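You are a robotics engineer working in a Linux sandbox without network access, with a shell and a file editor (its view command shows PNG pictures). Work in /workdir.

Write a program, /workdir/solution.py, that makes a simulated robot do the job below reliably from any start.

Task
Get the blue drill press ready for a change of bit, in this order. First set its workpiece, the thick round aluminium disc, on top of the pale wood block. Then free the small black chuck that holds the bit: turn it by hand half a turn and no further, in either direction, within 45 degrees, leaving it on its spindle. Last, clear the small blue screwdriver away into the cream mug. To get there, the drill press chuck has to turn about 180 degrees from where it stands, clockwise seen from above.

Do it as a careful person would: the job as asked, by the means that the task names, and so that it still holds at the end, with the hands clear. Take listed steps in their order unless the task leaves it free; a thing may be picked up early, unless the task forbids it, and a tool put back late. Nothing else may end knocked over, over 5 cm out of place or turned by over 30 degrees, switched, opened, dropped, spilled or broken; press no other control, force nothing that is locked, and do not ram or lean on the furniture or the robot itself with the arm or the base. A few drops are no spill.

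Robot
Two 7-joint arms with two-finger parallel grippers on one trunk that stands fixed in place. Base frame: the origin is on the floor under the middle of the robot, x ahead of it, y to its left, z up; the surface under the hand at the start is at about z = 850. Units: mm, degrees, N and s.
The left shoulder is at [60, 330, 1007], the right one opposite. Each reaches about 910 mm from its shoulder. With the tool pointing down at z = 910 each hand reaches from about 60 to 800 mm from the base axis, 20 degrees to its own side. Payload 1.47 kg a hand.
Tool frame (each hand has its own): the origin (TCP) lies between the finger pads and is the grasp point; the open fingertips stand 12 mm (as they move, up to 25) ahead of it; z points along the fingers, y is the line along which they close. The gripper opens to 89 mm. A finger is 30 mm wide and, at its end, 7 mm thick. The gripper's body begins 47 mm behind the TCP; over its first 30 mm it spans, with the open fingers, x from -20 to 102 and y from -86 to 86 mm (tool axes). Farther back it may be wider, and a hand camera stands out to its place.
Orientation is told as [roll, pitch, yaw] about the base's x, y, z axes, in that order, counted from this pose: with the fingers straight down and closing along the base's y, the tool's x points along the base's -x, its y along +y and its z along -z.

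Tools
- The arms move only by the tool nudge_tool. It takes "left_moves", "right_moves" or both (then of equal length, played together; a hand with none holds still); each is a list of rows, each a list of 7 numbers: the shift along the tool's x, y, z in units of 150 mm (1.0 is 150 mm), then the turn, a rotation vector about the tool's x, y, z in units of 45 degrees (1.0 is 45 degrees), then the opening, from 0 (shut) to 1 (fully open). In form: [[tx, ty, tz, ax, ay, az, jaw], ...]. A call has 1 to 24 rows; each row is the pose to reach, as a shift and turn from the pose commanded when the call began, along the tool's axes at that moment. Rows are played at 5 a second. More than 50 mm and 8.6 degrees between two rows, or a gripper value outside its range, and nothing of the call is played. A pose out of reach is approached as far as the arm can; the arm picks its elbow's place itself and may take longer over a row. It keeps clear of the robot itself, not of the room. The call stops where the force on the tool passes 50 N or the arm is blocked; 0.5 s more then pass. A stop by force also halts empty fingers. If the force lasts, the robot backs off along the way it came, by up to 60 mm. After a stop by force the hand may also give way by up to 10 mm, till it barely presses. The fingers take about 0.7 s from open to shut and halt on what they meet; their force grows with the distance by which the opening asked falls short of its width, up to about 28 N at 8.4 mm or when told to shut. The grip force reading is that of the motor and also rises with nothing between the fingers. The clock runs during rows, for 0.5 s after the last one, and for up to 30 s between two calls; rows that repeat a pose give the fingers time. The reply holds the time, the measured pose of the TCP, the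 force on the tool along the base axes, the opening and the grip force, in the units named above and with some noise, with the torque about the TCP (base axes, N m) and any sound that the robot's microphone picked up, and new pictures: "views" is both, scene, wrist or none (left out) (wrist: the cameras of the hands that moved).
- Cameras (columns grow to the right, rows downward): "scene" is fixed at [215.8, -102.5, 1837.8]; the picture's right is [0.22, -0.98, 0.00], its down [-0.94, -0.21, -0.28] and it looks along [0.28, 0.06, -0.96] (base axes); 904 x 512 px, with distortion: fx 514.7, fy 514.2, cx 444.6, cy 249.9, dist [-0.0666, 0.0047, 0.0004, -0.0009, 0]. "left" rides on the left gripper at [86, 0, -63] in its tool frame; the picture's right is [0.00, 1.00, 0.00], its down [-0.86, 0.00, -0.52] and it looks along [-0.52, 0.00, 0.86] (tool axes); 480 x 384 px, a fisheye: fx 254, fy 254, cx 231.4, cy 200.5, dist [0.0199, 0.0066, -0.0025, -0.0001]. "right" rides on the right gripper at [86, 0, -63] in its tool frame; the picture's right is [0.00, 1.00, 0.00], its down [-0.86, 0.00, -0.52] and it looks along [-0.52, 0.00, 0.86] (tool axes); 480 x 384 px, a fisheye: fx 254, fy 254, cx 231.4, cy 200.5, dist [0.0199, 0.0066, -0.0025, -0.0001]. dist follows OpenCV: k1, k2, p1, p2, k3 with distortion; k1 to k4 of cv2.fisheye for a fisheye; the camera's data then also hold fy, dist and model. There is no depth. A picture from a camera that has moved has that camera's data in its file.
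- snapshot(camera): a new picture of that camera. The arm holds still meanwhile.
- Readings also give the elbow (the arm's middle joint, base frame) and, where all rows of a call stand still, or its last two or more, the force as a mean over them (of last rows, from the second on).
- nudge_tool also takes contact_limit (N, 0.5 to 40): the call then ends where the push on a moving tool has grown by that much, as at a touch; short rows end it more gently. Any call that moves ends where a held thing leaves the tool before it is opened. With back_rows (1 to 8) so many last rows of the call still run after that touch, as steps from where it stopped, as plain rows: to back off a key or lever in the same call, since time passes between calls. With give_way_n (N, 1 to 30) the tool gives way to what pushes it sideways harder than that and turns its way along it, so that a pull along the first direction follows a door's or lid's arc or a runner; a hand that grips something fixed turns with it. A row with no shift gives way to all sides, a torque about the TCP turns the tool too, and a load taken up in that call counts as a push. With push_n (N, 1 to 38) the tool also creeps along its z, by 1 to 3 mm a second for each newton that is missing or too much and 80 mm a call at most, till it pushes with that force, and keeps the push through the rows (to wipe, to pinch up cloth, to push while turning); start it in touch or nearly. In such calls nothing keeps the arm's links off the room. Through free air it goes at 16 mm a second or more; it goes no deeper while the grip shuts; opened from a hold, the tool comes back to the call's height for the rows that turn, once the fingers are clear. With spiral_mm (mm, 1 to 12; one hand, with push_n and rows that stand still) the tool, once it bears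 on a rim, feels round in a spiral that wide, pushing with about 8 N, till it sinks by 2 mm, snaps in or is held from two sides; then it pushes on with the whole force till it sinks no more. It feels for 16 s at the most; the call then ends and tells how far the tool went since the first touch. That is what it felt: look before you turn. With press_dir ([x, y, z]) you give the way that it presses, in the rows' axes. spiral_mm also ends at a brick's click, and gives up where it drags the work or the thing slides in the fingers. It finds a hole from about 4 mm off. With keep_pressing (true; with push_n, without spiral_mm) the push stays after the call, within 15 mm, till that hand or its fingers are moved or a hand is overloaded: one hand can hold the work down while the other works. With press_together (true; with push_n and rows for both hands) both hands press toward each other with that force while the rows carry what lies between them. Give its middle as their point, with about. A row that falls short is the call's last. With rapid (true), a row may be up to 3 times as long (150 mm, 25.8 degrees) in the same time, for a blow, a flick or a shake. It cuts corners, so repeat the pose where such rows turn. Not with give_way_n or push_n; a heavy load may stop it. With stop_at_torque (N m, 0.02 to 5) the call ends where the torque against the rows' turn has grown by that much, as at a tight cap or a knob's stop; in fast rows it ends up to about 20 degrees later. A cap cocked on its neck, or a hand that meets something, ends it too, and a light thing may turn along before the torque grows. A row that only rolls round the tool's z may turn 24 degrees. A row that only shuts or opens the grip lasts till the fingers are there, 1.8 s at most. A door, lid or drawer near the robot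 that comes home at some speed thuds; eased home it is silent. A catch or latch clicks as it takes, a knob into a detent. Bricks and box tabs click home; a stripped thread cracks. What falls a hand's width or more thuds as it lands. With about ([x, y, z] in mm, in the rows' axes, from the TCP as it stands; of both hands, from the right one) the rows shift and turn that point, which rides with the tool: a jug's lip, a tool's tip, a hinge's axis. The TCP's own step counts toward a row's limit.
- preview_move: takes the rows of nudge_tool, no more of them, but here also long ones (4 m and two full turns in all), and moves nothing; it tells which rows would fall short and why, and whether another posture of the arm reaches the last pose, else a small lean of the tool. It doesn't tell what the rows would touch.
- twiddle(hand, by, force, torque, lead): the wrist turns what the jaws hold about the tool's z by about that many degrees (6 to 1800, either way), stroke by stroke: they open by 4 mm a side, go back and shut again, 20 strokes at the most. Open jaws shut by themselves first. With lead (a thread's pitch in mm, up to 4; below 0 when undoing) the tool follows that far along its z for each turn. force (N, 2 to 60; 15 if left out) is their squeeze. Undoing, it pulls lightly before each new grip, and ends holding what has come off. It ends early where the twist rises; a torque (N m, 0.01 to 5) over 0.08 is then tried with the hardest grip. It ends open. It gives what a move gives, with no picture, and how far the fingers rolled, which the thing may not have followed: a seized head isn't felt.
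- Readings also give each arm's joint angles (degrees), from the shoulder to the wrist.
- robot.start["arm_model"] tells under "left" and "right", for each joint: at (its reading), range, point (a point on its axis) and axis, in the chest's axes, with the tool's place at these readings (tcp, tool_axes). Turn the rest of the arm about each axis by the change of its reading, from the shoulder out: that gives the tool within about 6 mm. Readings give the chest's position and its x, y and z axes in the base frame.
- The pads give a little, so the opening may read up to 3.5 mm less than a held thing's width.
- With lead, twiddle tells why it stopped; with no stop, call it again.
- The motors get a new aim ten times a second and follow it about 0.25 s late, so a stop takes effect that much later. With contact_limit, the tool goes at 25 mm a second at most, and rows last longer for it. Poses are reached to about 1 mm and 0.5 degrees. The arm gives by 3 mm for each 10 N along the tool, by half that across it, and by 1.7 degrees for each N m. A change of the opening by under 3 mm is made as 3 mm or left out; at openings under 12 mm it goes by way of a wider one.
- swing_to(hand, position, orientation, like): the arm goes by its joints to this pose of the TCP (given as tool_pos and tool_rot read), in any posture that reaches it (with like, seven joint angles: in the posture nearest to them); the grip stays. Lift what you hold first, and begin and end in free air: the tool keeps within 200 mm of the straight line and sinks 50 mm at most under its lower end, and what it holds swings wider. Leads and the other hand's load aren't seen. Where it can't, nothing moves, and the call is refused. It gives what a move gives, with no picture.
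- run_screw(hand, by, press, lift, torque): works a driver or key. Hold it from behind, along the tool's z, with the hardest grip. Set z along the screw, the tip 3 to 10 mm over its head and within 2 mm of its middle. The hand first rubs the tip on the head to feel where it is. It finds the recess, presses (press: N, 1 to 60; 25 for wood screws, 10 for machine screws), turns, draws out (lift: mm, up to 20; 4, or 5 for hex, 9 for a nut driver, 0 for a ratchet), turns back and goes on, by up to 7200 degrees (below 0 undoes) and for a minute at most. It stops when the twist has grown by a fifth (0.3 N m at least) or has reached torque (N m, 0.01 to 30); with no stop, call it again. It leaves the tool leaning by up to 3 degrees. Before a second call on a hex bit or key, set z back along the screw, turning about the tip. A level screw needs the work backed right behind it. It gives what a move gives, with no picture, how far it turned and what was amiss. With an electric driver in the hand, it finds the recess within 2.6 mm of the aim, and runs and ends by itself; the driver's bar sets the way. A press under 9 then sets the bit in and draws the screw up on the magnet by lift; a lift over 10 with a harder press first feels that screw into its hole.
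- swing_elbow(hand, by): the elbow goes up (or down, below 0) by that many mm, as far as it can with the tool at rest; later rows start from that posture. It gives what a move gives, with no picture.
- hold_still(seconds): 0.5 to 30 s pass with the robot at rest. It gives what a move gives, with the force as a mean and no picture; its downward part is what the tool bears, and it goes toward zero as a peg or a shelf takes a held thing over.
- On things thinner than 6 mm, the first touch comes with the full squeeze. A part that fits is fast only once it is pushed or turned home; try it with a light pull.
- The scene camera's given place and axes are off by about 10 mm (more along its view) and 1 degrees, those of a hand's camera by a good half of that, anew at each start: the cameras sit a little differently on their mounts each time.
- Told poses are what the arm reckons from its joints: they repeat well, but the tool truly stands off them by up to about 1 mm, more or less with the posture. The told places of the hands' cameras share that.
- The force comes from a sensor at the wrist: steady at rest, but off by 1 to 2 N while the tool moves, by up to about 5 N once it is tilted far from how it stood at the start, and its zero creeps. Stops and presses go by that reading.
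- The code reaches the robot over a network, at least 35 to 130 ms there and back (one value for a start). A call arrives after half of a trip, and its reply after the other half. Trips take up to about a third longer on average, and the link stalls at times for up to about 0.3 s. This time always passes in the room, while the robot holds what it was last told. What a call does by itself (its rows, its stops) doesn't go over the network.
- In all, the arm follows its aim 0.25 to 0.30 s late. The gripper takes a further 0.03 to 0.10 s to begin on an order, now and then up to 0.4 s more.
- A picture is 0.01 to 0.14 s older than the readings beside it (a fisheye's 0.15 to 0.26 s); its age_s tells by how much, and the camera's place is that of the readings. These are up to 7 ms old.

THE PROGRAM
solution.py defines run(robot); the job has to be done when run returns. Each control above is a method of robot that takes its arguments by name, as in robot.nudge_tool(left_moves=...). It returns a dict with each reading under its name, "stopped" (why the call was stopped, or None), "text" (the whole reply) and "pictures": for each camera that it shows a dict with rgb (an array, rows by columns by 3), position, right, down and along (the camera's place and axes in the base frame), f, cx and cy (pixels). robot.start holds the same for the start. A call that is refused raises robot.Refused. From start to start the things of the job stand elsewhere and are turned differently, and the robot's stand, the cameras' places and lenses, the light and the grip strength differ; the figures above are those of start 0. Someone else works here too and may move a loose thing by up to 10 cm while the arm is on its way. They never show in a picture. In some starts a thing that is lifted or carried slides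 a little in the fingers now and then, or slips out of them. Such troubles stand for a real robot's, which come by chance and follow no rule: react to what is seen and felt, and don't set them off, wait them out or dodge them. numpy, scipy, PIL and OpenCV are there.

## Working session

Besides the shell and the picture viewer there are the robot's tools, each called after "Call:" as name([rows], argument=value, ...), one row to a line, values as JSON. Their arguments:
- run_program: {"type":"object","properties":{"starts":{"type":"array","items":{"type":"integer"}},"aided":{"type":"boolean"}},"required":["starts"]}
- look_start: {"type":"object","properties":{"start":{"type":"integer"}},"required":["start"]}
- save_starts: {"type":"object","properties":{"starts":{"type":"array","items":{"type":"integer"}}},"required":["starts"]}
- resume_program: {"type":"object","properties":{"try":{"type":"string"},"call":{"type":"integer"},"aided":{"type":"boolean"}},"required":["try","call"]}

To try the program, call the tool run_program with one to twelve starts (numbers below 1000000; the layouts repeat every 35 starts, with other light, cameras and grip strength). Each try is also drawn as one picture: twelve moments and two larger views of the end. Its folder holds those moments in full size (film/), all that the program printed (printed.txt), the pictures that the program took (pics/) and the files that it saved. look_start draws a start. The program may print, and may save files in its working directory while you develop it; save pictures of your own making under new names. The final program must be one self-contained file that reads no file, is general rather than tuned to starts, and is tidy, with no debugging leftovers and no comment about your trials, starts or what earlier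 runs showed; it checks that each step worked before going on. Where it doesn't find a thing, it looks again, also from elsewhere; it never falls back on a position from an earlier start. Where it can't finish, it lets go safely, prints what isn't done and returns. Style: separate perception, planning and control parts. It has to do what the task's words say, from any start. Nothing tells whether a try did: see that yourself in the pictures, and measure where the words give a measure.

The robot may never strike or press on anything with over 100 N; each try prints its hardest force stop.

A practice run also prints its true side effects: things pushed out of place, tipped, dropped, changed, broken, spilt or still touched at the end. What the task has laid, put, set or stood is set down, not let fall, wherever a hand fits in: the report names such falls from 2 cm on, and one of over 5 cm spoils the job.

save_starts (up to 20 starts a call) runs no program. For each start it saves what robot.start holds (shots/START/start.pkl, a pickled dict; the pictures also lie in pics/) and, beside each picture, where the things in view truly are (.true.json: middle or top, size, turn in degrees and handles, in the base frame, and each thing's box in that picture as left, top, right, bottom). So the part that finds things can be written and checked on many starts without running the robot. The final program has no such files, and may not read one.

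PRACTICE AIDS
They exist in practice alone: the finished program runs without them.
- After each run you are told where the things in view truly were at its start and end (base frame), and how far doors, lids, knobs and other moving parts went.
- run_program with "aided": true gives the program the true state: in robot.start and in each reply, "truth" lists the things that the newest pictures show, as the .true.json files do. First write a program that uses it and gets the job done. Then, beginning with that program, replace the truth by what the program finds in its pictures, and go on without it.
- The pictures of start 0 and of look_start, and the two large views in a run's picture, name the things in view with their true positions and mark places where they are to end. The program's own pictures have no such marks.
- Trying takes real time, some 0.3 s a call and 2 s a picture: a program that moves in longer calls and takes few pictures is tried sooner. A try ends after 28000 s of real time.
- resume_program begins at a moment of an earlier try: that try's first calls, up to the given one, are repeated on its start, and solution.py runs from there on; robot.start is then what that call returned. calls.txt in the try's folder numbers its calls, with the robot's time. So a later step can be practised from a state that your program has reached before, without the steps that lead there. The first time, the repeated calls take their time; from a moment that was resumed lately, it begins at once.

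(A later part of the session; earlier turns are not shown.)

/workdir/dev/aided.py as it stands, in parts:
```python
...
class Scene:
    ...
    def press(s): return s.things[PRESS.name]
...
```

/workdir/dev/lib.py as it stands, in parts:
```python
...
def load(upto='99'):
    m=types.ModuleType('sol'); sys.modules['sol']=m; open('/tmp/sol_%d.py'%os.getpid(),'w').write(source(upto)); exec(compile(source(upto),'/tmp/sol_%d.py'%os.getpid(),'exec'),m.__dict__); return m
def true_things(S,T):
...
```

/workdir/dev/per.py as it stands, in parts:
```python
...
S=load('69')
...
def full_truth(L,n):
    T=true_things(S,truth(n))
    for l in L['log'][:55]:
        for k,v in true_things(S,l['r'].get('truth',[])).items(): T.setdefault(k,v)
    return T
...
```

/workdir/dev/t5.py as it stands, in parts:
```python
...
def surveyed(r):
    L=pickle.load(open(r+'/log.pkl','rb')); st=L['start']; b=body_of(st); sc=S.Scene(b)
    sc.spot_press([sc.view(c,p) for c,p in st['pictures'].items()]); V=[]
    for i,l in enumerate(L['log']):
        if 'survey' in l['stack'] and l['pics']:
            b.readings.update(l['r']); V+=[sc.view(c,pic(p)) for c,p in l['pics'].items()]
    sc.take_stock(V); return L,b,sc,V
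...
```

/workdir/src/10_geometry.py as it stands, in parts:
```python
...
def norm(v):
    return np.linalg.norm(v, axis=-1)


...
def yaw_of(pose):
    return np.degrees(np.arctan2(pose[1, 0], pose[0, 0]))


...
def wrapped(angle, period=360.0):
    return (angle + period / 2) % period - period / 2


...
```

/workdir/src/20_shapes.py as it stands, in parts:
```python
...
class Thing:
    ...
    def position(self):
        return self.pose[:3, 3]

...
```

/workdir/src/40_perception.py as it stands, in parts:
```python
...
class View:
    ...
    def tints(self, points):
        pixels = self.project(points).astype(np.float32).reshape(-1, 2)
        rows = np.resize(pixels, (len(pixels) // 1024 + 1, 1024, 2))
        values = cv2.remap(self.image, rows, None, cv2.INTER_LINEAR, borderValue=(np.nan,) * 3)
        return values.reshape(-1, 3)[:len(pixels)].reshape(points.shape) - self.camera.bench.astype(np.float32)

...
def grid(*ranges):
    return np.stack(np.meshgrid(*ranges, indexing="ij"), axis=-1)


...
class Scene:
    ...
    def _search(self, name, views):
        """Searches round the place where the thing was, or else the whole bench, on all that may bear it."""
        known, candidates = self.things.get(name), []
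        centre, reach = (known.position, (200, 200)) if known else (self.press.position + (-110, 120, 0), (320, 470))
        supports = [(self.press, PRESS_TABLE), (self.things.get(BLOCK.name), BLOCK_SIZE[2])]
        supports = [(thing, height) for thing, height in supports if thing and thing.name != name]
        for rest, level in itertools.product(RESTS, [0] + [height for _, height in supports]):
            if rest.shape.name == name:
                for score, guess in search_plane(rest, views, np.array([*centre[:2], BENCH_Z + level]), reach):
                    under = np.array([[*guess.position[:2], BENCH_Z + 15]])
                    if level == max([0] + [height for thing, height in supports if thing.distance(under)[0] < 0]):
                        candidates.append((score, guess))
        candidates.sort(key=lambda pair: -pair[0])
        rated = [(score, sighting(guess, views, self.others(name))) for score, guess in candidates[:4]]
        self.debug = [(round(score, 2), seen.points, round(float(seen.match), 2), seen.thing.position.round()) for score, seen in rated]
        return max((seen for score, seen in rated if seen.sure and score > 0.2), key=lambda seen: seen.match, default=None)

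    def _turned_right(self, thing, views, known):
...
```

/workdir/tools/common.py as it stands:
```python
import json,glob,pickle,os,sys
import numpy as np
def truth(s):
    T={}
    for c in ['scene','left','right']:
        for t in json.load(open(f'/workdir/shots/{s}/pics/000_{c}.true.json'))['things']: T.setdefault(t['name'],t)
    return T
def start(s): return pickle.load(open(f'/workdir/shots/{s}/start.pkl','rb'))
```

```bash
cd /workdir && cat dev/lib.py dev/per.py dev/t5.py dev/mock.py dev/mall.sh dev/tr.py dev/th.py; ls runs; ls runs/012_start25 runs/012_start25/pics | head -40
```

```text
import sys,glob,types; sys.path[:0]=['/workdir/tools']
from common import *
def source(upto='99'): return ''.join(open(f).read() for f in sorted(glob.glob('/workdir/src/*.py')) if os.path.basename(f)[:2]<=upto)
def load(upto='99'):
    m=types.ModuleType('sol'); sys.modules['sol']=m; open('/tmp/sol_%d.py'%os.getpid(),'w').write(source(upto)); exec(compile(source(upto),'/tmp/sol_%d.py'%os.getpid(),'exec'),m.__dict__); return m
def true_things(S,T):
    if isinstance(T,list): T={t['name']:t for t in T}
    o={}
    def u(t): a=np.radians(t['yaw']); return np.array([np.cos(a),np.sin(a),0])
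    def foot(t): return np.array([*t['centre'][:2],t['centre'][2]-t['size'][2]/2])
    if 'drill press chuck' in T: o[S.PRESS.name]=S.PRESS.at(S.upright([*T['drill press chuck']['centre'][:2],850]))
    if t:=T.get('aluminium paperweight'): o['disc']=S.DISC.at(S.upright(t['centre']))
    if t:=T.get('wood block'): o['block']=S.BLOCK.at(S.upright(foot(t)+[0,0,.5],t['yaw']))
    if t:=T.get('mug'): o['mug']=S.MUG.at(S.upright(foot(t)-19*u(t)+[0,0,.5],t['yaw']))
    if t:=T.get('trimmer screwdriver'): o['screwdriver']=S.DRIVER.at(S.upright(np.array(t['centre'])-25.5*u(t)-[0,0,.5],t['yaw']))
    return o
from lib import *; import cv2,time
np.set_printoptions(precision=1,suppress=True,linewidth=220)
S=load('69')
class Robot: pass
def body_of(start):
    r=Robot(); r.start=start; return S.Body(r)
def balls(body,held=None):
    out=[]
    for h in S.HANDS:
        c,r=body.arms[h].link_balls(body.joints(h)); out.append(np.column_stack([c[0],r+8]))
        b=np.concatenate([S.finger_balls(body.opening(h)),S.palm_balls(body.opening(h))]); out.append(np.column_stack([S.moved(body.pose(h),b[:,:3]),b[:,3]+4]))
    return np.concatenate(out)
def cameras(): return {n:S.Camera(np.array([5,5,5,.6,.6,.6])*(2 if n=='scene' else 1)) for n in('left','right','scene')}
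def pic(p): return {**p,'rgb':cv2.imdecode(p['png'],1)} if 'png' in p else p
def full_truth(L,n):
    T=true_things(S,truth(n))
    for l in L['log'][:55]:
        for k,v in true_things(S,l['r'].get('truth',[])).items(): T.setdefault(k,v)
    return T
def show(views,things,fn='out/a.png',reach=4,cols=3):
    ims=[]
    for v in views:
        F=v.image; g=F[...,0]-(F[...,1]+F[...,2])/3; im=np.exp(np.dstack([g+F[...,1],g,g+F[...,2]]))-6; im=np.nan_to_num(im,nan=60).clip(0,255).astype(np.uint8)
        k=640/im.shape[1] if v.fisheye else 1.; im=cv2.resize(im,None,fx=k,fy=k,interpolation=cv2.INTER_CUBIC)
        for t in things:
            e=S.find_edges(v,t,things,reach)
            for q,m in zip(v.project(e.points),e.matches): cv2.circle(im,tuple(np.round(((q+.5)*k-.5)*8).astype(int)),7,(0,255,0) if m>.5 else (255,255,0) if m>.2 else (255,0,255),-1,cv2.LINE_AA,3)
        ims.append(im[:512,:640] if v.fisheye else im[:512,130:770])
    while len(ims)%cols: ims.append(ims[0]*0)
    cv2.imwrite(fn,np.concatenate([np.concatenate(ims[i:i+cols],1) for i in range(0,len(ims),cols)])[...,::-1])
from per import *
def surveyed(r):
    L=pickle.load(open(r+'/log.pkl','rb')); st=L['start']; b=body_of(st); sc=S.Scene(b)
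    sc.spot_press([sc.view(c,p) for c,p in st['pictures'].items()]); V=[]
    for i,l in enumerate(L['log']):
        if 'survey' in l['stack'] and l['pics']:
            b.readings.update(l['r']); V+=[sc.view(c,pic(p)) for c,p in l['pics'].items()]
    sc.take_stock(V); return L,b,sc,V
def looks(L,b,sc):
    V=[]
    for i,l in enumerate(L['log']):
        if l['pics'] and 'survey' not in l['stack']:
            b.readings.update(l['r']); held=l['held']; load=S.NO_LOAD
            if held:
                hold=held[2]@S.frame((0,0,12 if held[1]=='disc' and 'lost' not in l else 0)); load=S.moved_balls(b.pose(held[0])@hold,S.FILLING[held[1]])
            V+=[sc.view(c,pic(p),load) for c,p in l['pics'].items()]
            if 'scene' in l['pics']:
                yield i+1,l,V,held; V=[]
if __name__=='__main__':
  for r in sys.argv[1:]:
    t=time.time(); L,b,sc,V=surveyed(r); T=full_truth(L,int(r.split('start')[1])); out=[]; worst={}; stowed=False; inmug=[]
    e={k:np.linalg.norm(v.position-T[k].position) for k,v in {**sc.things,'drill press':sc.press}.items()}
    if sc.lost or max(e.values())>4: out.append(f'survey {sc.lost} {e}')
    for i,l,V,held in looks(L,b,sc):
        st=l['stack']; step=[s for s in st if s in('move_disc','turn_chuck','stow_driver','finish')][0]; T.update(true_things(S,l['r']['truth']))
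        tgt={('move_disc',False):'disc',('move_disc',True):'block',('stow_driver',False):'screwdriver',('stow_driver',True):'mug'}.get((step,bool(held)))
        if held: sc.things.pop(held[1],None)
        if st[3]=='stow_driver' or step=='finish': stowed=True; tgt='mug'
        if st[3]=='move_disc': sc.things['disc']=S.DISC.at(S.shifted(T['disc'].pose,(2,-2,0)))
        names=[n for n in S.SHAPES if not(held and held[1]==n) and not(stowed and n=='screwdriver')]
        before=dict(sc.things); sc.debug=None; sc.follow(V,names,tgt)
        if stowed: inmug.append(round(float(sc.driver_in_mug(V)),2))
        elif step=='turn_chuck': inmug.append(-round(float(sc.driver_in_mug(V)),2))
        for n in names:
            if n not in sc.things or n in sc.lost:
                s=n in before and S.sighting(before[n],V,sc.others(n)); out.append(f"{i} {n}{'*' if n==tgt else ''} lost {s and (s.points,round(float(s.match),2))} moved {n in before and np.linalg.norm(before[n].position-T[n].position).round()} {sc.debug}"); continue
            e=np.linalg.norm(sc.things[n].position-T[n].position); a=abs(S.wrapped(S.yaw_of(sc.things[n].pose)-S.yaw_of(T[n].pose),{'disc':.001,'block':180}.get(n,360)))
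            if n==tgt: worst[n]=max(worst.get(n,0),round(e,1))
            if e>(4 if n==tgt else 6) or a>(15 if n=='mug' else 4): out.append(f"{i} {n}{'*' if n==tgt else ''} err {sc.things[n].position-T[n].position} {a:.0f}")
    print(r[5:],*worst.values(),inmug,f"{time.time()-t:.0f}s",*out,sep=' | ',flush=True)
from lib import *; import time,copy
from base import R2rpy,rpy2R
np.set_printoptions(precision=1,suppress=True,linewidth=200)
def loadsrc(src):
    m=types.ModuleType('sol'); sys.modules['sol']=m; f='/tmp/sol_%d.py'%os.getpid(); open(f,'w').write(src); exec(compile(src,f,'exec'),m.__dict__); return m
def aided():
    fs=[f for f in sorted(glob.glob('/workdir/src/*.py')) if os.path.basename(f)[0]!='4']+['/workdir/dev/aided.py']
    return loadsrc(''.join(open(f).read() for f in fs)+'\n_JOB=[];_LOG=[]\n')
class Mock:
    class Refused(Exception): pass
    def __init__(s,S,n):
        s.S=S; st=start(n); s.T=true_things(S,truth(n)); s.arms={h:S.Arm(st,h) for h in S.HANDS}; s.q={h:np.array(st[h+'_joint angles']) for h in S.HANDS}
        s.open={h:88.8 for h in S.HANDS}; s.held={}; s.t=0; s.calls=0; s.pics=0; s.start={**st,**s.reply()}
        S._true=lambda T:dict(s.T)
    def pose(s,h): return s.arms[h].poses(s.q[h])[0]
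    def reply(s,stopped=None):
        r=dict(stopped=stopped,time=s.t,truth=[],pictures={c:None for c in('left','right','scene')}); s.calls+=1
        for h in s.q:
            P=s.pose(h); r.update({h+'_tool_pos':P[:3,3],h+'_tool_rot':R2rpy(P[:3,:3]),h+'_joint angles':s.q[h].copy(),h+'_opening':s.open[h],h+'_force':[0,0,0],h+'_wrist_torque':[0,0,0]})
            if h in s.held: n,hold=s.held[h]; s.T[n]=s.T[n].at(P@hold)
        return r
    def hold_still(s,seconds): s.t+=seconds; return s.reply()
    def snapshot(s,camera): s.pics+=1; return s.reply()
    def swing_to(s,hand,position,orientation,like): s.t+=.7+abs(np.array(like)-s.q[hand]).max()/50; s.q[hand]=np.array(like); return s.reply()
    def nudge_tool(s,contact_limit=None,stop_at_torque=None,**k):
        S=s.S; (key,rows),=k.items(); h=key[:-6]; P=s.pose(h); prev=np.zeros(6); s.t+=.5
        for r in rows:
            r=np.array(r); assert np.linalg.norm(r[:3]-prev[:3])*150<=50 and np.linalg.norm(r[3:6]-prev[3:6])*45<=8.6; prev=r; s.t+=.2
            G=P@S.frame(r[:3]*150,S.turn(r[3:6]*45)); s.q[h]=s.arms[h].solve(G[None],s.q[h][None],10)[0][0]; w=r[6]*88.8
            if w==0 and h in s.held: w=s.open[h]
            elif w==0:
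                for n,W in (('disc',52),('screwdriver',11),('drill press',22)):
                    if s.T[n].distance(S.moved(G,np.array([[x,0,z] for x in(-12,0,12) for z in (0,10,20)]))).min()<1:
                        w=W-1
                        if n!='drill press' and h not in s.held: s.held[h]=(n,S.inverse(G)@s.T[n].pose)
                        break
            elif h in s.held:
                s.reply(); n,_=s.held.pop(h)
            s.open[h]=w
            if contact_limit==4 and h in s.held:
                n,hold=s.held[h]; L=S.load_of(n,hold); room=S.Room([t for m,t in s.T.items() if m!=n])
                if room.clearance(G[None],L)[0]<1.9: return s.reply('touch')
        return s.reply()
if __name__=='__main__':
    S=aided(); quiet=lambda *a:None if str(a[0]).startswith('stroke') else print('   ',*a); S.print=quiet
    for n in map(int,sys.argv[1:]):
        m=Mock(S,n); t=time.time(); print('==',n); J=S.Job(m); S._JOB[:]=[J]; J.run()
        print('    calls',m.calls,'pics',m.pics,'sim',round(m.t),'cpu',round(time.time()-t),'turned',round(J.turned),flush=True)
cd /workdir; export OMP_NUM_THREADS=1
A=${1:-$(seq 0 2 34)}; B=${2:-$(seq 1 2 33)}
python3 dev/mock.py $A > out/p1a.txt 2>&1 & python3 dev/mock.py $B > out/p1b.txt 2>&1; wait
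cat out/p1a.txt out/p1b.txt | uniq -c | awk '{$1=($1>1?$1"x":"")} /==/{printf "\n"} {printf "%s |",$0}'
from lib import *; from base import rpy2R
from scipy.spatial.transform import Rotation as Rot
np.set_printoptions(precision=1,suppress=True,linewidth=220)
L=pickle.load(open(sys.argv[1]+'/log.pkl','rb')); prev=L['start']; a,b=int(sys.argv[2]),int(sys.argv[3]); h='right'
for i,l in enumerate(L['log']):
    r=l['r']; A=l['args']
    if l['control']=='nudge_tool': h=[k for k in A if k.endswith('moves')][0][:-6]
    if l['control']=='swing_to': h=A['hand']
    if a<=i+1<=b and (l['control'] in('nudge_tool','swing_to') or len(sys.argv)>4):
        x=''
        if l['control']=='nudge_tool':
            row=np.array(A[h+'_moves'][-1]); R=rpy2R(prev[h+'_tool_rot']); tg=prev[h+'_tool_pos']+R@row[:3]*150; Rt=R@Rot.from_rotvec(row[3:6]*45,degrees=True).as_matrix()
            x=f"n{len(A[h+'_moves'])} err{r[h+'_tool_pos']-tg} {np.degrees(Rot.from_matrix(Rt.T@rpy2R(r[h+'_tool_rot'])).magnitude()):.1f}"
        T={t['name']:t for t in r.get('truth',[])}; ch=T.get('drill press chuck',{}).get('now','')
        print(i+1,l['control'][:5],'/'.join(l['stack'][:2]),h[0],np.array(r[h+'_tool_pos']),x,'F',np.array(r[h+'_force']),'o',r[h+'_opening'],ch,(r['stopped'] or '')[:60])
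    prev=r
from lib import *; from base import rpy2R
np.set_printoptions(precision=1,suppress=True,linewidth=220)
L=pickle.load(open(sys.argv[1]+'/log.pkl','rb')); a,b=int(sys.argv[2]),int(sys.argv[3]); name=sys.argv[4]; h='right'; pt=0
for i,l in enumerate(L['log']):
    r=l['r']; A=l['args']
    if l['control']=='nudge_tool': h=[k for k in A if k.endswith('moves')][0][:-6]
    if l['control']=='swing_to': h=A['hand']
    if a<=i+1<=b:
        t=[t for t in r.get('truth',[]) if name in t['name']]; t=t[0] if t else None; R=rpy2R(r[h+'_tool_rot'])
        print(i+1,l['control'][:5],l['stack'][1],f"{r['time']-pt:.1f}s",h[0],np.array(r[h+'_tool_pos']),'o',r[h+'_opening'],r[h+'_grasp_force'],t and (t['centre'],t.get('tilt'),t.get('yaw'),(np.array(t['centre'])-r[h+'_tool_pos'])@R),(r['stopped'] or '')[22:50],[x for x in r['text'].split('\n') if 'sound' in x or 'hear' in x])
    pt=r['time']
003_start0
004_start0
005_start0
006_start0
007_start1
008_start0
009_start0
010_start1
010_start2
010_start3
010_start4
010_start5
010_start6
010_start7
010_start8
011_start10
011_start11
011_start12
011_start13
011_start14
011_start15
011_start16
011_start17
011_start18
011_start19
011_start8
011_start9
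012_start20
012_start21
012_start22
012_start23
012_start24
012_start25
012_start26
012_start27
012_start28
012_start29
012_start30
012_start31
runs/012_start25:
calls.txt
film
film.png
log.pkl
pics
printed.txt
solution.py

runs/012_start25/pics:
000_left.json
000_left.png
000_right.json
000_right.png
000_scene.json
000_scene.png
013_right.json
013_right.png
017_right.json
017_right.png
027_right.json
027_right.png
041_left.json
041_left.png
044_left.json
044_left.png
055_left.json
055_left.png
060_scene.json
060_scene.png
066_right.json
066_right.png
067_scene.json
067_scene.png
070_right.json
070_right.png
071_scene.json
071_scene.png
079_scene.json
079_scene.png
```

View /workdir/runs/012_start25/film.png

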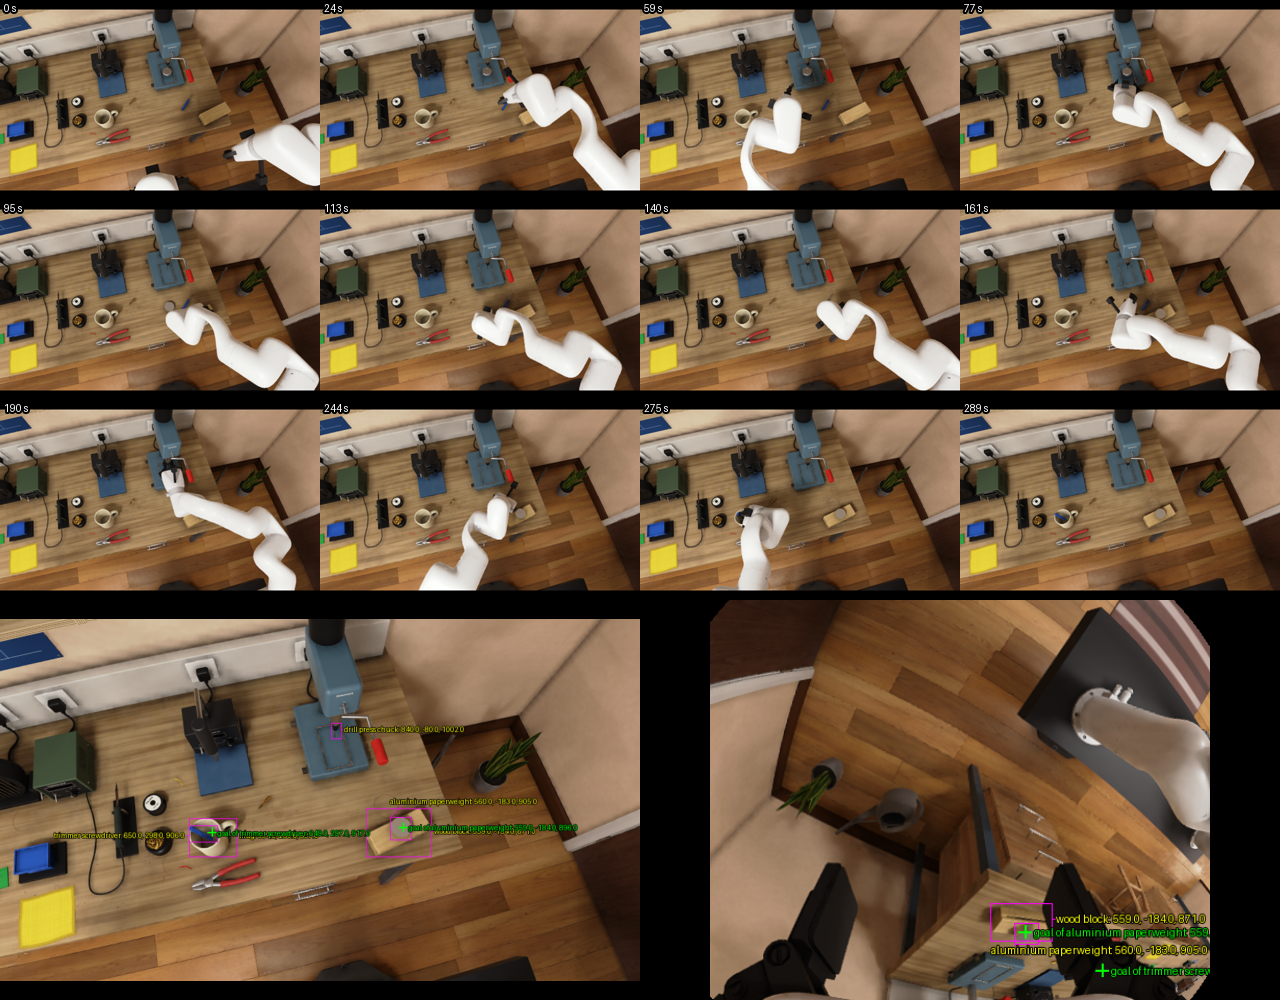

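```bash
cd /workdir && cat runs/012_start25/printed.txt; python3 dev/th.py runs/012_start25 60 140 alum | cut -c1-230
```

```text
  stop 62 ['reach', 'leave'] stopped in row 12 (right hand): the held thing left the tool; the commanded pose is now th
move_disc: the disc slipped out
  moved block [ 7. 86.  0.] 65
  stop 77 ['reach', 'leave'] stopped in row 9 (right hand): the held thing left the tool; the commanded pose is now the
move_disc: the disc slipped out
Done.
60 nudge reach 2.8s r [833.2 -77.1 917.5] o 78.0 0.1 ([840.0, -80.0, 897.0], 0, 90.0, array([11. , -0.4, 18.8]))  []
61 nudge pick 1.5s r [833.1 -77.4 917.1] o 51.2 22.1 ([840.0, -80.0, 897.0], 0, 90.0, array([10.7, -0. , 18.6]))  []
62 nudge reach 3.1s r [738.4 -42.7 962.5] o 31.7 2.8 ([647.0, -44.0, 862.0], 180, 93.0, array([132. , -32.2,  -0.9])) ht hand): the held thing lef []
63 nudge reach 5.1s r [ 541.  -209.7  969.4] o 0.0 15.8 ([647.0, -44.0, 862.0], 180, 93.0, array([175.9, 132.6, -41.4]))  []
64 hold_ picture 1.1s r [ 541.4 -209.3  969.5] o 0.0 16.0 ([647.0, -44.0, 862.0], 180, 93.0, array([175.7, 132.2, -41.1]))  []
65 snaps add_views 0.0s r [ 541.4 -209.3  969.5] o 0.0 16.0 ([647.0, -44.0, 862.0], 180, 93.0, array([175.7, 132.2, -41.1]))  []
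66 nudge travel 5.2s r [ 541.4 -209.3  969.6] o 77.5 0.2 ([647.0, -44.0, 862.0], 180, 93.0, array([175.8, 132.2, -41. ]))  []
67 swing travel 1.6s r [556.    9.2 952.7] o 77.5 0.1 ([647.0, -44.0, 862.0], 180, 93.0, array([-57. ,  -0.3, 126.9]))  []
68 hold_ picture 1.1s r [555.    9.4 952.7] o 77.5 0.1 ([647.0, -44.0, 862.0], 180, 93.0, array([-57.9,   0. , 127.3]))  []
69 snaps add_views 0.0s r [555.    9.4 952.7] o 77.5 0.1 ([647.0, -44.0, 862.0], 180, 93.0, array([-57.9,   0. , 127.3]))  []
70 snaps add_views 0.0s r [555.    9.4 952.7] o 77.5 0.1 ([647.0, -44.0, 862.0], 180, 93.0, array([-57.9,   0. , 127.3]))  []
71 nudge reach 2.4s r [634.3 -36.  928.3] o 77.5 0.1 ([647.0, -44.0, 862.0], 180, 93.0, array([14.4, -0.4, 66.4]))  []
72 hold_ picture 1.1s r [634.  -36.  928.7] o 77.5 0.0 ([647.0, -44.0, 862.0], 180, 93.0, array([14.5, -0.2, 66.9]))  []
73 snaps add_views 0.0s r [634.  -36.  928.7] o 77.5 0.0 ([647.0, -44.0, 862.0], 180, 93.0, array([14.5, -0.2, 66.9]))  []
74 snaps add_views 0.0s r [634.  -36.  928.7] o 77.5 0.0 ([647.0, -44.0, 862.0], 180, 93.0, array([14.5, -0.2, 66.9]))  []
75 nudge reach 2.9s r [650.5 -45.9 883.1] o 77.5 0.1 ([647.0, -44.0, 862.0], 180, 93.0, array([12.6, -0. , 17.4]))  []
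76 nudge pick 2.0s r [650.5 -45.9 882.6] o 51.5 21.7 ([647.0, -44.0, 862.0], 180, 94.0, array([12.3, -0. , 17. ]))  []
77 nudge reach 2.2s r [595.2 -14.2 906.7] o 0.0 12.7 ([620.0, -28.0, 862.0], 180, 94.0, array([-6.6,  0.4, 52.5])) t hand): the held thing left []
78 nudge back_out 2.3s r [563.7   3.9 927.6] o 0.0 13.5 ([620.0, -28.0, 862.0], 180, 94.0, array([-30.6,   0.4,  86.9]))  []
79 hold_ picture 1.1s r [563.6   4.  927.8] o 0.0 13.9 ([620.0, -28.0, 862.0], 180, 94.0, array([-30.7,   0.4,  87.1]))  []
80 snaps add_views 0.0s r [563.6   4.  927.8] o 0.0 13.9 ([620.0, -28.0, 862.0], 180, 94.0, array([-30.7,   0.4,  87.1]))  []
81 nudge travel 5.0s r [563.6   4.  927.7] o 78.0 0.0 ([620.0, -28.0, 862.0], 180, 94.0, array([-30.7,   0.4,  87.1]))  []
82 swing travel 1.0s r [528.3  24.4 952.6] o 78.0 0.1 ([620.0, -28.0, 862.0], 180, 94.0, array([-56.8,   0.3, 127. ]))  []
83 hold_ picture 1.1s r [528.3  24.8 952.5] o 78.0 0.1 ([620.0, -28.0, 862.0], 180, 94.0, array([-57.2,  -0.1, 126.9]))  []
84 snaps add_views 0.0s r [528.3  24.8 952.5] o 78.0 0.1 ([620.0, -28.0, 862.0], 180, 94.0, array([-57.2,  -0.1, 126.9]))  []
85 snaps add_views 0.0s r [528.3  24.8 952.5] o 78.0 0.1 ([620.0, -28.0, 862.0], 180, 94.0, array([-57.2,  -0.1, 126.9]))  []
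86 nudge reach 2.2s r [607.6 -20.  928.3] o 78.0 0.1 ([620.0, -28.0, 862.0], 180, 94.0, array([14.9, -0.8, 66.3]))  []
87 hold_ picture 1.1s r [607.3 -20.1 928.4] o 78.0 0.0 ([620.0, -28.0, 862.0], 180, 94.0, array([14.7, -0.5, 66.4]))  []
88 snaps add_views 0.0s r [607.3 -20.1 928.4] o 78.0 0.0 ([620.0, -28.0, 862.0], 180, 94.0, array([14.7, -0.5, 66.4]))  []
89 snaps add_views 0.0s r [607.3 -20.1 928.4] o 78.0 0.0 ([620.0, -28.0, 862.0], 180, 94.0, array([14.7, -0.5, 66.4]))  []
90 nudge reach 2.8s r [623.4 -30.4 883.2] o 78.0 0.0 ([620.0, -28.0, 862.0], 180, 94.0, array([12.8,  0.4, 17.4]))  []
91 nudge pick 1.5s r [623.6 -29.8 882.9] o 51.5 21.9 ([621.0, -27.0, 862.0], 180, 95.0, array([12.2,  1.2, 17.4]))  []
92 nudge reach 3.2s r [536.5  20.2 927.5] o 51.5 21.6 ([533.0, 23.0, 907.0], 180, 95.0, array([12.8,  0.7, 16.6]))  []
93 nudge reach 4.2s r [ 549.9 -160.1  971.2] o 51.5 21.4 ([549.0, -156.0, 950.0], 180, 55.0, array([12.8,  0.6, 17.4]))  []
94 hold_ picture 1.1s r [ 550.  -159.9  971.1] o 51.5 21.8 ([549.0, -156.0, 950.0], 180, 55.0, array([12.7,  0.5, 17.3]))  []
95 snaps add_views 0.0s r [ 550.  -159.9  971.1] o 51.5 21.8 ([549.0, -156.0, 950.0], 180, 55.0, array([12.7,  0.5, 17.3]))  []
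96 snaps add_views 0.0s r [ 550.  -159.9  971.1] o 51.5 21.8 ([549.0, -156.0, 950.0], 180, 55.0, array([12.7,  0.5, 17.3]))  []
97 nudge reach 2.6s r [ 560.1 -187.8  940.3] o 51.5 21.5 ([559.0, -184.0, 919.0], 180, 55.0, array([12.7,  0.3, 17.5]))  []
98 hold_ picture 1.1s r [ 560.1 -187.5  940.5] o 51.5 21.8 ([559.0, -183.0, 919.0], 180, 55.0, array([13.4,  0.6, 17.4]))  []
99 snaps add_views 0.0s r [ 560.1 -187.5  940.5] o 51.5 21.8 ([559.0, -183.0, 919.0], 180, 55.0, array([13.4,  0.6, 17.4]))  []
100 snaps add_views 0.0s r [ 560.1 -187.5  940.5] o 51.5 21.8 ([559.0, -183.0, 919.0], 180, 55.0, array([13.4,  0.6, 17.4]))  []
101 nudge place 3.3s r [ 560.9 -187.3  925.8] o 51.5 22.4 ([560.0, -183.0, 905.0], 180, 55.0, array([12.8,  0.7, 16.9])) ht hand): the force on the t []
102 nudge place 1.5s r [ 560.9 -187.3  925.8] o 75.9 0.1 ([560.0, -183.0, 905.0], 180, 55.0, array([12.8,  0.7, 16.9]))  []
103 nudge reach 3.4s r [ 545.7 -148.  1056.2] o 75.9 0.1 ([560.0, -183.0, 905.0], 180, 55.0, array([ 29.4,   0.9, 153.1]))  []
104 hold_ picture 1.1s r [ 545.7 -148.2 1056.1] o 75.9 0.1 ([560.0, -183.0, 905.0], 180, 55.0, array([ 29.5,   0.9, 152.9]))  []
105 snaps add_views 0.0s r [ 545.7 -148.2 1056.1] o 75.9 0.1 ([560.0, -183.0, 905.0], 180, 55.0, array([ 29.5,   0.9, 152.9]))  []
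106 snaps add_views 0.0s r [ 545.7 -148.2 1056.1] o 75.9 0.1 ([560.0, -183.0, 905.0], 180, 55.0, array([ 29.5,   0.9, 152.9]))  []
107 nudge travel 3.0s r [ 545.7 -148.2 1056.1] o 43.9 0.0 ([560.0, -183.0, 905.0], 180, 55.0, array([ 29.5,   0.9, 152.9]))  []
108 swing travel 2.1s r [ 593.5 -139.8 1022.7] o 43.9 0.0 ([560.0, -183.0, 905.0], 180, 55.0, array([ 13. , -79.1, 102.1]))  []
109 swing travel 1.8s r [ 631.1 -103.   992.6] o 43.9 0.0 ([560.0, -183.0, 905.0], 180, 55.0, array([-91.7, -86.7,  56.6]))  []
110 swing travel 1.7s r [650.2 -40.  963. ] o 43.9 0.0 ([560.0, -183.0, 905.0], 180, 55.0, array([-176.9,   20.3,   15. ]))  []
111 swing travel 1.4s r [687.6 -66.2 983.8] o 43.9 0.1 ([560.0, -183.0, 905.0], 180, 55.0, array([-175.4,   51.3,  -52.4]))  []
112 swing travel 1.5s r [707.8 -78.3 995.5] o 43.9 0.1 ([560.0, -183.0, 905.0], 180, 55.0, array([-143.7,   87.9, -112.4]))  []
113 swing travel 1.4s r [712.2 -80.3 996.3] o 43.9 0.0 ([560.0, -183.0, 905.0], 180, 55.0, array([ -91.3,  102.7, -152.2]))  []
114 hold_ picture 1.1s r [712.2 -80.3 996.5] o 43.9 0.1 ([560.0, -183.0, 905.0], 180, 55.0, array([ -91.5,  102.7, -152.2]))  []
115 snaps add_views 0.0s r [712.2 -80.3 996.5] o 43.9 0.1 ([560.0, -183.0, 905.0], 180, 55.0, array([ -91.5,  102.7, -152.2]))  []
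116 snaps add_views 0.0s r [712.2 -80.3 996.5] o 43.9 0.1 ([560.0, -183.0, 905.0], 180, 55.0, array([ -91.5,  102.7, -152.2]))  []
117 nudge reach 2.1s r [786.6 -79.8 996.2] o 43.9 0.0 ([560.0, -183.0, 905.0], 180, 55.0, array([ -91.2,  102.8, -226.8]))  []
118 hold_ picture 1.1s r [786.7 -79.9 996.3] o 43.9 0.1 ([560.0, -183.0, 905.0], 180, 55.0, array([ -91.3,  103.1, -226.7]))  []
119 snaps add_views 0.0s r [786.7 -79.9 996.3] o 43.9 0.1 ([560.0, -183.0, 905.0], 180, 55.0, array([ -91.3,  103.1, -226.7]))  []
120 snaps add_views 0.0s r [786.7 -79.9 996.3] o 43.9 0.1 ([560.0, -183.0, 905.0], 180, 55.0, array([ -91.3,  103.1, -226.7]))  []
121 nudge reach 2.6s r [831.6 -79.9 996. ] o 43.9 0.0 ([560.0, -183.0, 905.0], 180, 55.0, array([ -91. ,  103.1, -271.6]))  []
122 nudge reach 0.9s r [831.4 -79.9 996.2] o 43.9 0.0 ([560.0, -183.0, 905.0], 180, 55.0, array([ -91.2,  103.1, -271.4]))  []
123 nudge stroke 2.2s r [831.1 -79.6 993.8] o 24.4 22.7 ([560.0, -183.0, 905.0], 180, 55.0, array([ -91.3,  103.2, -270.3]))  []
124 nudge stroke 1.9s r [832.5 -75.3 994.2] o 24.7 22.3 ([560.0, -183.0, 905.0], 180, 55.0, array([ -90.3,  229.1, -182.1]))  []
125 nudge turn_chuck 2.5s r [831.4 -75.  992.1] o 43.9 0.0 ([560.0, -183.0, 905.0], 180, 55.0, array([ -87.8,  229.2, -180.7]))  []
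126 nudge reach 1.7s r [831.2 -79.8 996.5] o 43.9 0.1 ([560.0, -183.0, 905.0], 180, 55.0, array([ -91.4,  102.9, -271.4]))  []
127 nudge stroke 1.4s r [831.5 -79.7 992.3] o 23.1 21.9 ([560.0, -183.0, 905.0], 180, 55.0, array([ -89. ,  102.5, -271.3]))  []
128 nudge stroke 1.9s r [832.8 -75.6 992.4] o 23.1 21.7 ([560.0, -183.0, 905.0], 180, 55.0, array([ -88.9,  229.1, -182.2]))  []
129 nudge turn_chuck 1.6s r [832.8 -75.7 992.7] o 43.9 0.0 ([560.0, -183.0, 905.0], 180, 55.0, array([ -88.7,  229.4, -182. ]))  []
130 nudge reach 1.8s r [832.  -80.1 995.7] o 43.9 0.1 ([560.0, -183.0, 905.0], 180, 55.0, array([ -91.6,  102.9, -271.7]))  []
131 nudge stroke 1.5s r [832.  -79.5 993.3] o 23.7 21.5 ([560.0, -183.0, 905.0], 180, 55.0, array([ -90.2,  103. , -271.6]))  []
132 nudge stroke 1.8s r [832.9 -75.6 993.3] o 23.7 21.8 ([560.0, -183.0, 905.0], 180, 55.0, array([ -89.7,  229. , -182.5]))  []
133 nudge turn_chuck 2.1s r [832.9 -75.7 993.7] o 44.5 0.1 ([560.0, -183.0, 905.0], 180, 55.0, array([ -90.2,  229.6, -181.7]))  []
134 nudge reach 1.8s r [831.6 -80.  995.2] o 44.5 0.0 ([560.0, -183.0, 905.0], 180, 55.0, array([ -90.2,  103.5, -271.4]))  []
135 nudge stroke 1.6s r [831.5 -79.3 993.1] o 23.7 21.9 ([560.0, -183.0, 905.0], 180, 55.0, array([ -88.5,  103.7, -271.4]))  []
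136 nudge stroke 1.9s r [832.6 -75.5 993.1] o 23.7 22.2 ([560.0, -183.0, 905.0], 180, 55.0, array([ -88.6,  229.9, -181.4]))  []
137 nudge turn_chuck 1.2s r [833.6 -75.7 996.5] o 43.9 0.1 ([560.0, -183.0, 905.0], 180, 55.0, array([ -91.5,  230.4, -182.5]))  []
138 nudge reach 1.9s r [831.8 -80.2 995.8] o 43.9 0.0 ([560.0, -183.0, 905.0], 180, 55.0, array([ -90.8,  103.3, -271.6]))  []
139 nudge stroke 2.2s r [831.5 -79.6 993.5] o 23.7 22.3 ([560.0, -183.0, 905.0], 180, 55.0, array([ -90. ,  102.7, -271.3]))  []
140 nudge stroke 1.9s r [832.7 -75.6 994.2] o 23.9 21.2 ([560.0, -183.0, 905.0], 180, 55.0, array([ -90.7,  229.3, -181.8]))  []
```

```bash
cd /workdir && export OMP_NUM_THREADS=1 && python3 - <<'E'
import re
p='src/40_perception.py'; s=open(p).read()
s=s.replace('''        self.debug = [(round(score, 2), seen.points, round(float(seen.match), 2), seen.thing.position.round()) for score, seen in rated]
        return max((seen for score, seen in rated if seen.sure and score > 0.2), key=lambda seen: seen.match, default=None)
''','''        self.debug = rated
        best = max(rated, key=lambda pair: pair[0] * pair[1].match * pair[1].sure, default=None)
        return best[1] if best and best[1].sure and best[0] > 0.3 else None
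''')
open(p,'w').write(s)
E
cat > dev/t6.py <<'E'
from t5 import *
# candidates of whole-bench searches with the survey's views and subsets of them
rows=[]
for r in sys.argv[1:]:
    L,b,sc,V=surveyed(r); T=full_truth(L,int(r.split('start')[1])); good=dict(sc.things)
    sets={'all':V,'scene':V[-1:],**{f'w{i}':[V[i]] for i in range(6)},'w0s':[V[0],V[-1]],'w3s':[V[3],V[-1]]}
    for sn,vs in sets.items():
        for n in S.SHAPES:
            sc.things={k:v for k,v in good.items() if k!=n}; sc._search(n,vs)
            for score,seen in sc.debug:
                e=np.linalg.norm(seen.thing.position-T[n].position)
                rows.append((r,sn,n,e,score,seen.points,seen.match,seen.thing.position-sc.press.position))
pickle.dump(rows,open('out/t6_%d.pkl'%os.getpid(),'wb'))
E
rm -f out/t6_*; R=(runs/008_start0 runs/010_start* runs/011_start{9,10,11,12,13,14,15,16,17,18,19} runs/012_start*)
time (python3 dev/t6.py ${R[@]:0:16} & python3 dev/t6.py ${R[@]:16} ; wait)
cat > dev/t6r.py <<'E'
import pickle,glob,numpy as np
np.set_printoptions(precision=2,suppress=True,linewidth=200)
rows=sum((pickle.load(open(f,'rb')) for f in glob.glob('out/t6_*')),[])
for n in('disc','block','mug','screwdriver'):
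  for g in('all','scene','w','ws'):
    R=[x for x in rows if x[2]==n and (x[1]==g or (g=='w' and x[1][0]=='w' and len(x[1])==2) or (g=='ws' and x[1][0]=='w' and len(x[1])==3))]
    t=np.array([x[4:7] for x in R if x[3]<12 and x[5]>=16]); F=[x for x in R if x[3]>=12 and x[5]>=16 and x[6]>.55]
    F.sort(key=lambda x:-x[4]*x[6])
    print(n,g,'true',len(t),'score',np.percentile(t[:,0],[0,10,50]),'match',np.percentile(t[:,2],[0,10,50]),'false',len(F),[(round(float(x[4]),2),x[5],round(float(x[6]),2),int(x[3]),*x[7].round().astype(int).tolist()) for x in F[:3]])
E
python3 dev/t6r.py
```

```text
Still running in the background as job /tmp/bash_jobs.1000/ecc013dd9ccc (pid 4021).
```

```bash
cd /workdir; cat /tmp/bash_jobs.1000/ecc013dd9ccc/rc /tmp/bash_jobs.1000/ecc013dd9ccc/stdout /tmp/bash_jobs.1000/ecc013dd9ccc/stderr; ls out/t6_*; ps aux | grep t6 | head
```

```text
0
disc all true 32 score [0.61 0.63 0.71] match [0.69 0.72 0.81] false 34 [(0.55, 142, 0.85, 530, -47, 526, 12), (0.51, 145, 0.9, 528, -46, 525, 12), (0.47, 163, 0.9, 528, -46, 525, 12)]
disc scene true 32 score [0.6  0.71 0.78] match [0.7  0.78 0.82] false 64 [(0.64, 33, 0.84, 523, -50, 519, 12), (0.53, 36, 0.91, 525, -49, 522, 12), (0.62, 36, 0.77, 527, -47, 524, 12)]
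disc w true 191 score [0.14 0.55 0.73] match [0.59 0.77 0.86] false 160 [(0.71, 26, 0.97, 538, -44, 535, 12), (0.64, 26, 0.97, 533, -43, 529, 12), (0.62, 26, 0.91, 531, -45, 528, 12)]
disc ws true 64 score [0.37 0.61 0.74] match [0.64 0.75 0.82] false 113 [(0.61, 25, 0.86, 536, -45, 533, 12), (0.53, 78, 0.92, 527, -47, 524, 12), (0.53, 71, 0.9, 528, -46, 524, 12)]
block all true 32 score [0.49 0.55 0.61] match [0.79 0.82 0.87] false 7 [(0.28, 204, 0.56, 685, -392, 444, 0), (0.27, 124, 0.59, 754, -395, 515, 0), (0.24, 283, 0.62, 653, -389, 412, 0)]
block scene true 32 score [0.44 0.58 0.7 ] match [0.72 0.77 0.88] false 48 [(0.39, 81, 0.74, 660, 99, 477, 0), (0.36, 97, 0.79, 424, -334, 285, 0), (0.33, 107, 0.81, 438, -328, 361, 0)]
block w true 154 score [0.26 0.4  0.6 ] match [0.53 0.75 0.88] false 205 [(0.64, 156, 0.73, 29, -266, -108, 0), (0.6, 116, 0.74, 30, -318, -117, 0), (0.61, 87, 0.72, 31, -252, -7, 0)]
block ws true 64 score [0.47 0.6  0.68] match [0.74 0.8  0.88] false 79 [(0.5, 188, 0.75, 29, -224, 11, 0), (0.53, 225, 0.7, 44, -320, -103, 0), (0.39, 81, 0.74, 660, 99, 477, 0)]
mug all true 32 score [0.4  0.46 0.5 ] match [0.74 0.79 0.85] false 0 []
mug scene true 31 score [0.21 0.57 0.67] match [0.76 0.89 0.95] false 4 [(0.29, 58, 0.64, 155, -173, 477, 0), (0.18, 56, 0.71, 129, -154, 519, 0), (0.15, 80, 0.58, 363, -345, 12, 43)]
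mug w true 161 score [0.11 0.23 0.5 ] match [0.64 0.75 0.83] false 38 [(0.24, 62, 0.62, 19, -172, 329, 0), (0.23, 50, 0.61, 15, -159, 324, 0), (0.22, 41, 0.57, 518, 160, -83, 0)]
mug ws true 64 score [0.41 0.47 0.58] match [0.71 0.83 0.9 ] false 1 [(0.14, 106, 0.57, 130, -152, 520, 0)]
screwdriver all true 32 score [0.47 0.54 0.62] match [0.83 0.91 0.98] false 0 []
screwdriver scene true 30 score [0.54 0.56 0.64] match [0.94 0.96 0.99] false 0 []
screwdriver w true 182 score [0.22 0.43 0.65] match [0.59 0.92 1.  ] false 3 [(0.33, 35, 0.6, 58, -178, -34, 48), (0.29, 22, 0.65, 20, -212, 140, 5), (0.29, 38, 0.63, 23, -314, 10, 5)]
screwdriver ws true 64 score [0.39 0.5  0.62] match [0.38 0.91 0.99] false 0 []

real	13m21.732s
user	24m44.329s
sys	0m26.789s
out/t6_4027.pkl
out/t6_4028.pkl
agent     4056  0.0  0.0   4320  2688 ?        S    23:55   0:00 grep t6
```

```bash
cd /workdir && export OMP_NUM_THREADS=1 && cat > dev/t7.py <<'E'
from t5 import *
rows=[]
for r in sys.argv[1:]:
    L,b,sc,V=surveyed(r); T=full_truth(L,int(r.split('start')[1])); row=[]
    for c in (T['disc'].position+[0,0,12], sc.press.position+[-47,526,24]):
        for v in (V[0],V[3],V[5],V[6]):
            cells=c+S.grid(-np.arange(-40,40,.5),-np.arange(-40,40,.5),[0])[:,:,0]; F=v.tints(cells)+v.camera.bench
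            g=F[...,0]-(F[...,1]+F[...,2])/3; im=np.exp(np.dstack([g+F[...,1],g,g+F[...,2]]))-6; row.append(np.nan_to_num(im,nan=60).clip(0,255).astype(np.uint8))
    rows.append(np.concatenate(row,1))
cv2.imwrite('out/a.png',np.concatenate(rows)[...,::-1])
E
time python3 dev/t7.py runs/008_start0 runs/010_start{1,2,3} runs/011_start1{1,2}
```

```text
real	0m51.867s
user	0m46.774s
sys	0m1.572s
```

View /workdir/out/a.png

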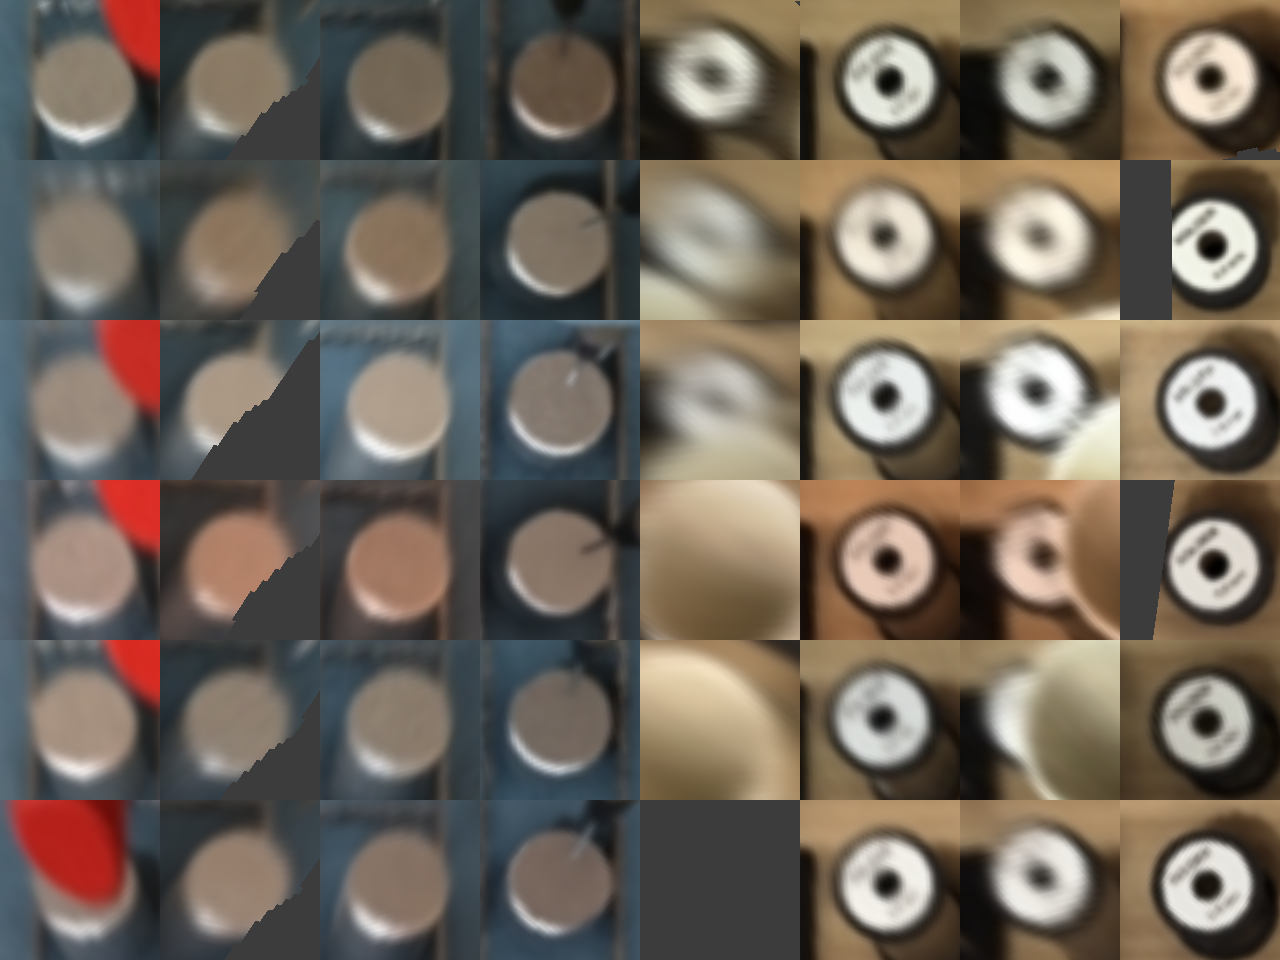

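```bash
cd /workdir && export OMP_NUM_THREADS=1 && cat > dev/mv.py <<'E'
from lib import *
import types
S=load('29')
for r in sorted(glob.glob('runs/01[0-2]*'))+['runs/008_start0']:
    L=pickle.load(open(r+'/log.pkl','rb')); T={}; prev=L['start']; last={}
    for i,l in enumerate(L['log']):
        R=l['r']; now=true_things(S,R.get('truth',[]))
        for k,v in now.items():
            held=l['held'] and l['held'][1]==k
            if k in T and not held and np.linalg.norm(v.position-T[k].position)>6 and 'leave' not in l['stack'] and 'place' not in l['stack'][:2] and not (k=='screwdriver' and v.position[2]>860) and not(last.get(k)):
                d=lambda X:min(np.linalg.norm(np.array(X[h+'_tool_pos'])-T[k].position) for h in('left','right'))
                print(r[5:],i+1,k,(v.position-T[k].position).round(),round(S.wrapped(S.yaw_of(v.pose)-S.yaw_of(T[k].pose))),l['control'],l['stack'][1:4],round(d(prev)),round(d(R)))
            T[k]=v; last[k]=held
        prev=R
E
python3 dev/mv.py
```

```text
010_start1 60 disc [-30.  -1.   0.] 0 nudge_tool ['reach', 'approach', 'pick'] 148 68
010_start8 89 disc [58. 51.  0.] 0 nudge_tool ['reach', 'approach', 'pick'] 140 67
011_start10 66 disc [ 6. 19.  2.] 0 nudge_tool ['travel', 'enter', 'pick'] 40 40
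011_start13 69 disc [ 6. 12.  1.] 0 nudge_tool ['travel', 'enter', 'pick'] 40 40
011_start9 59 disc [30.  1.  0.] 0 nudge_tool ['reach', 'approach', 'pick'] 148 68
012_start25 63 block [ 7. 86.  0.] 0 nudge_tool ['reach', 'carry', 'place'] 315 134
012_start27 59 disc [-30.  -1.   0.] 0 nudge_tool ['reach', 'approach', 'pick'] 149 69
```

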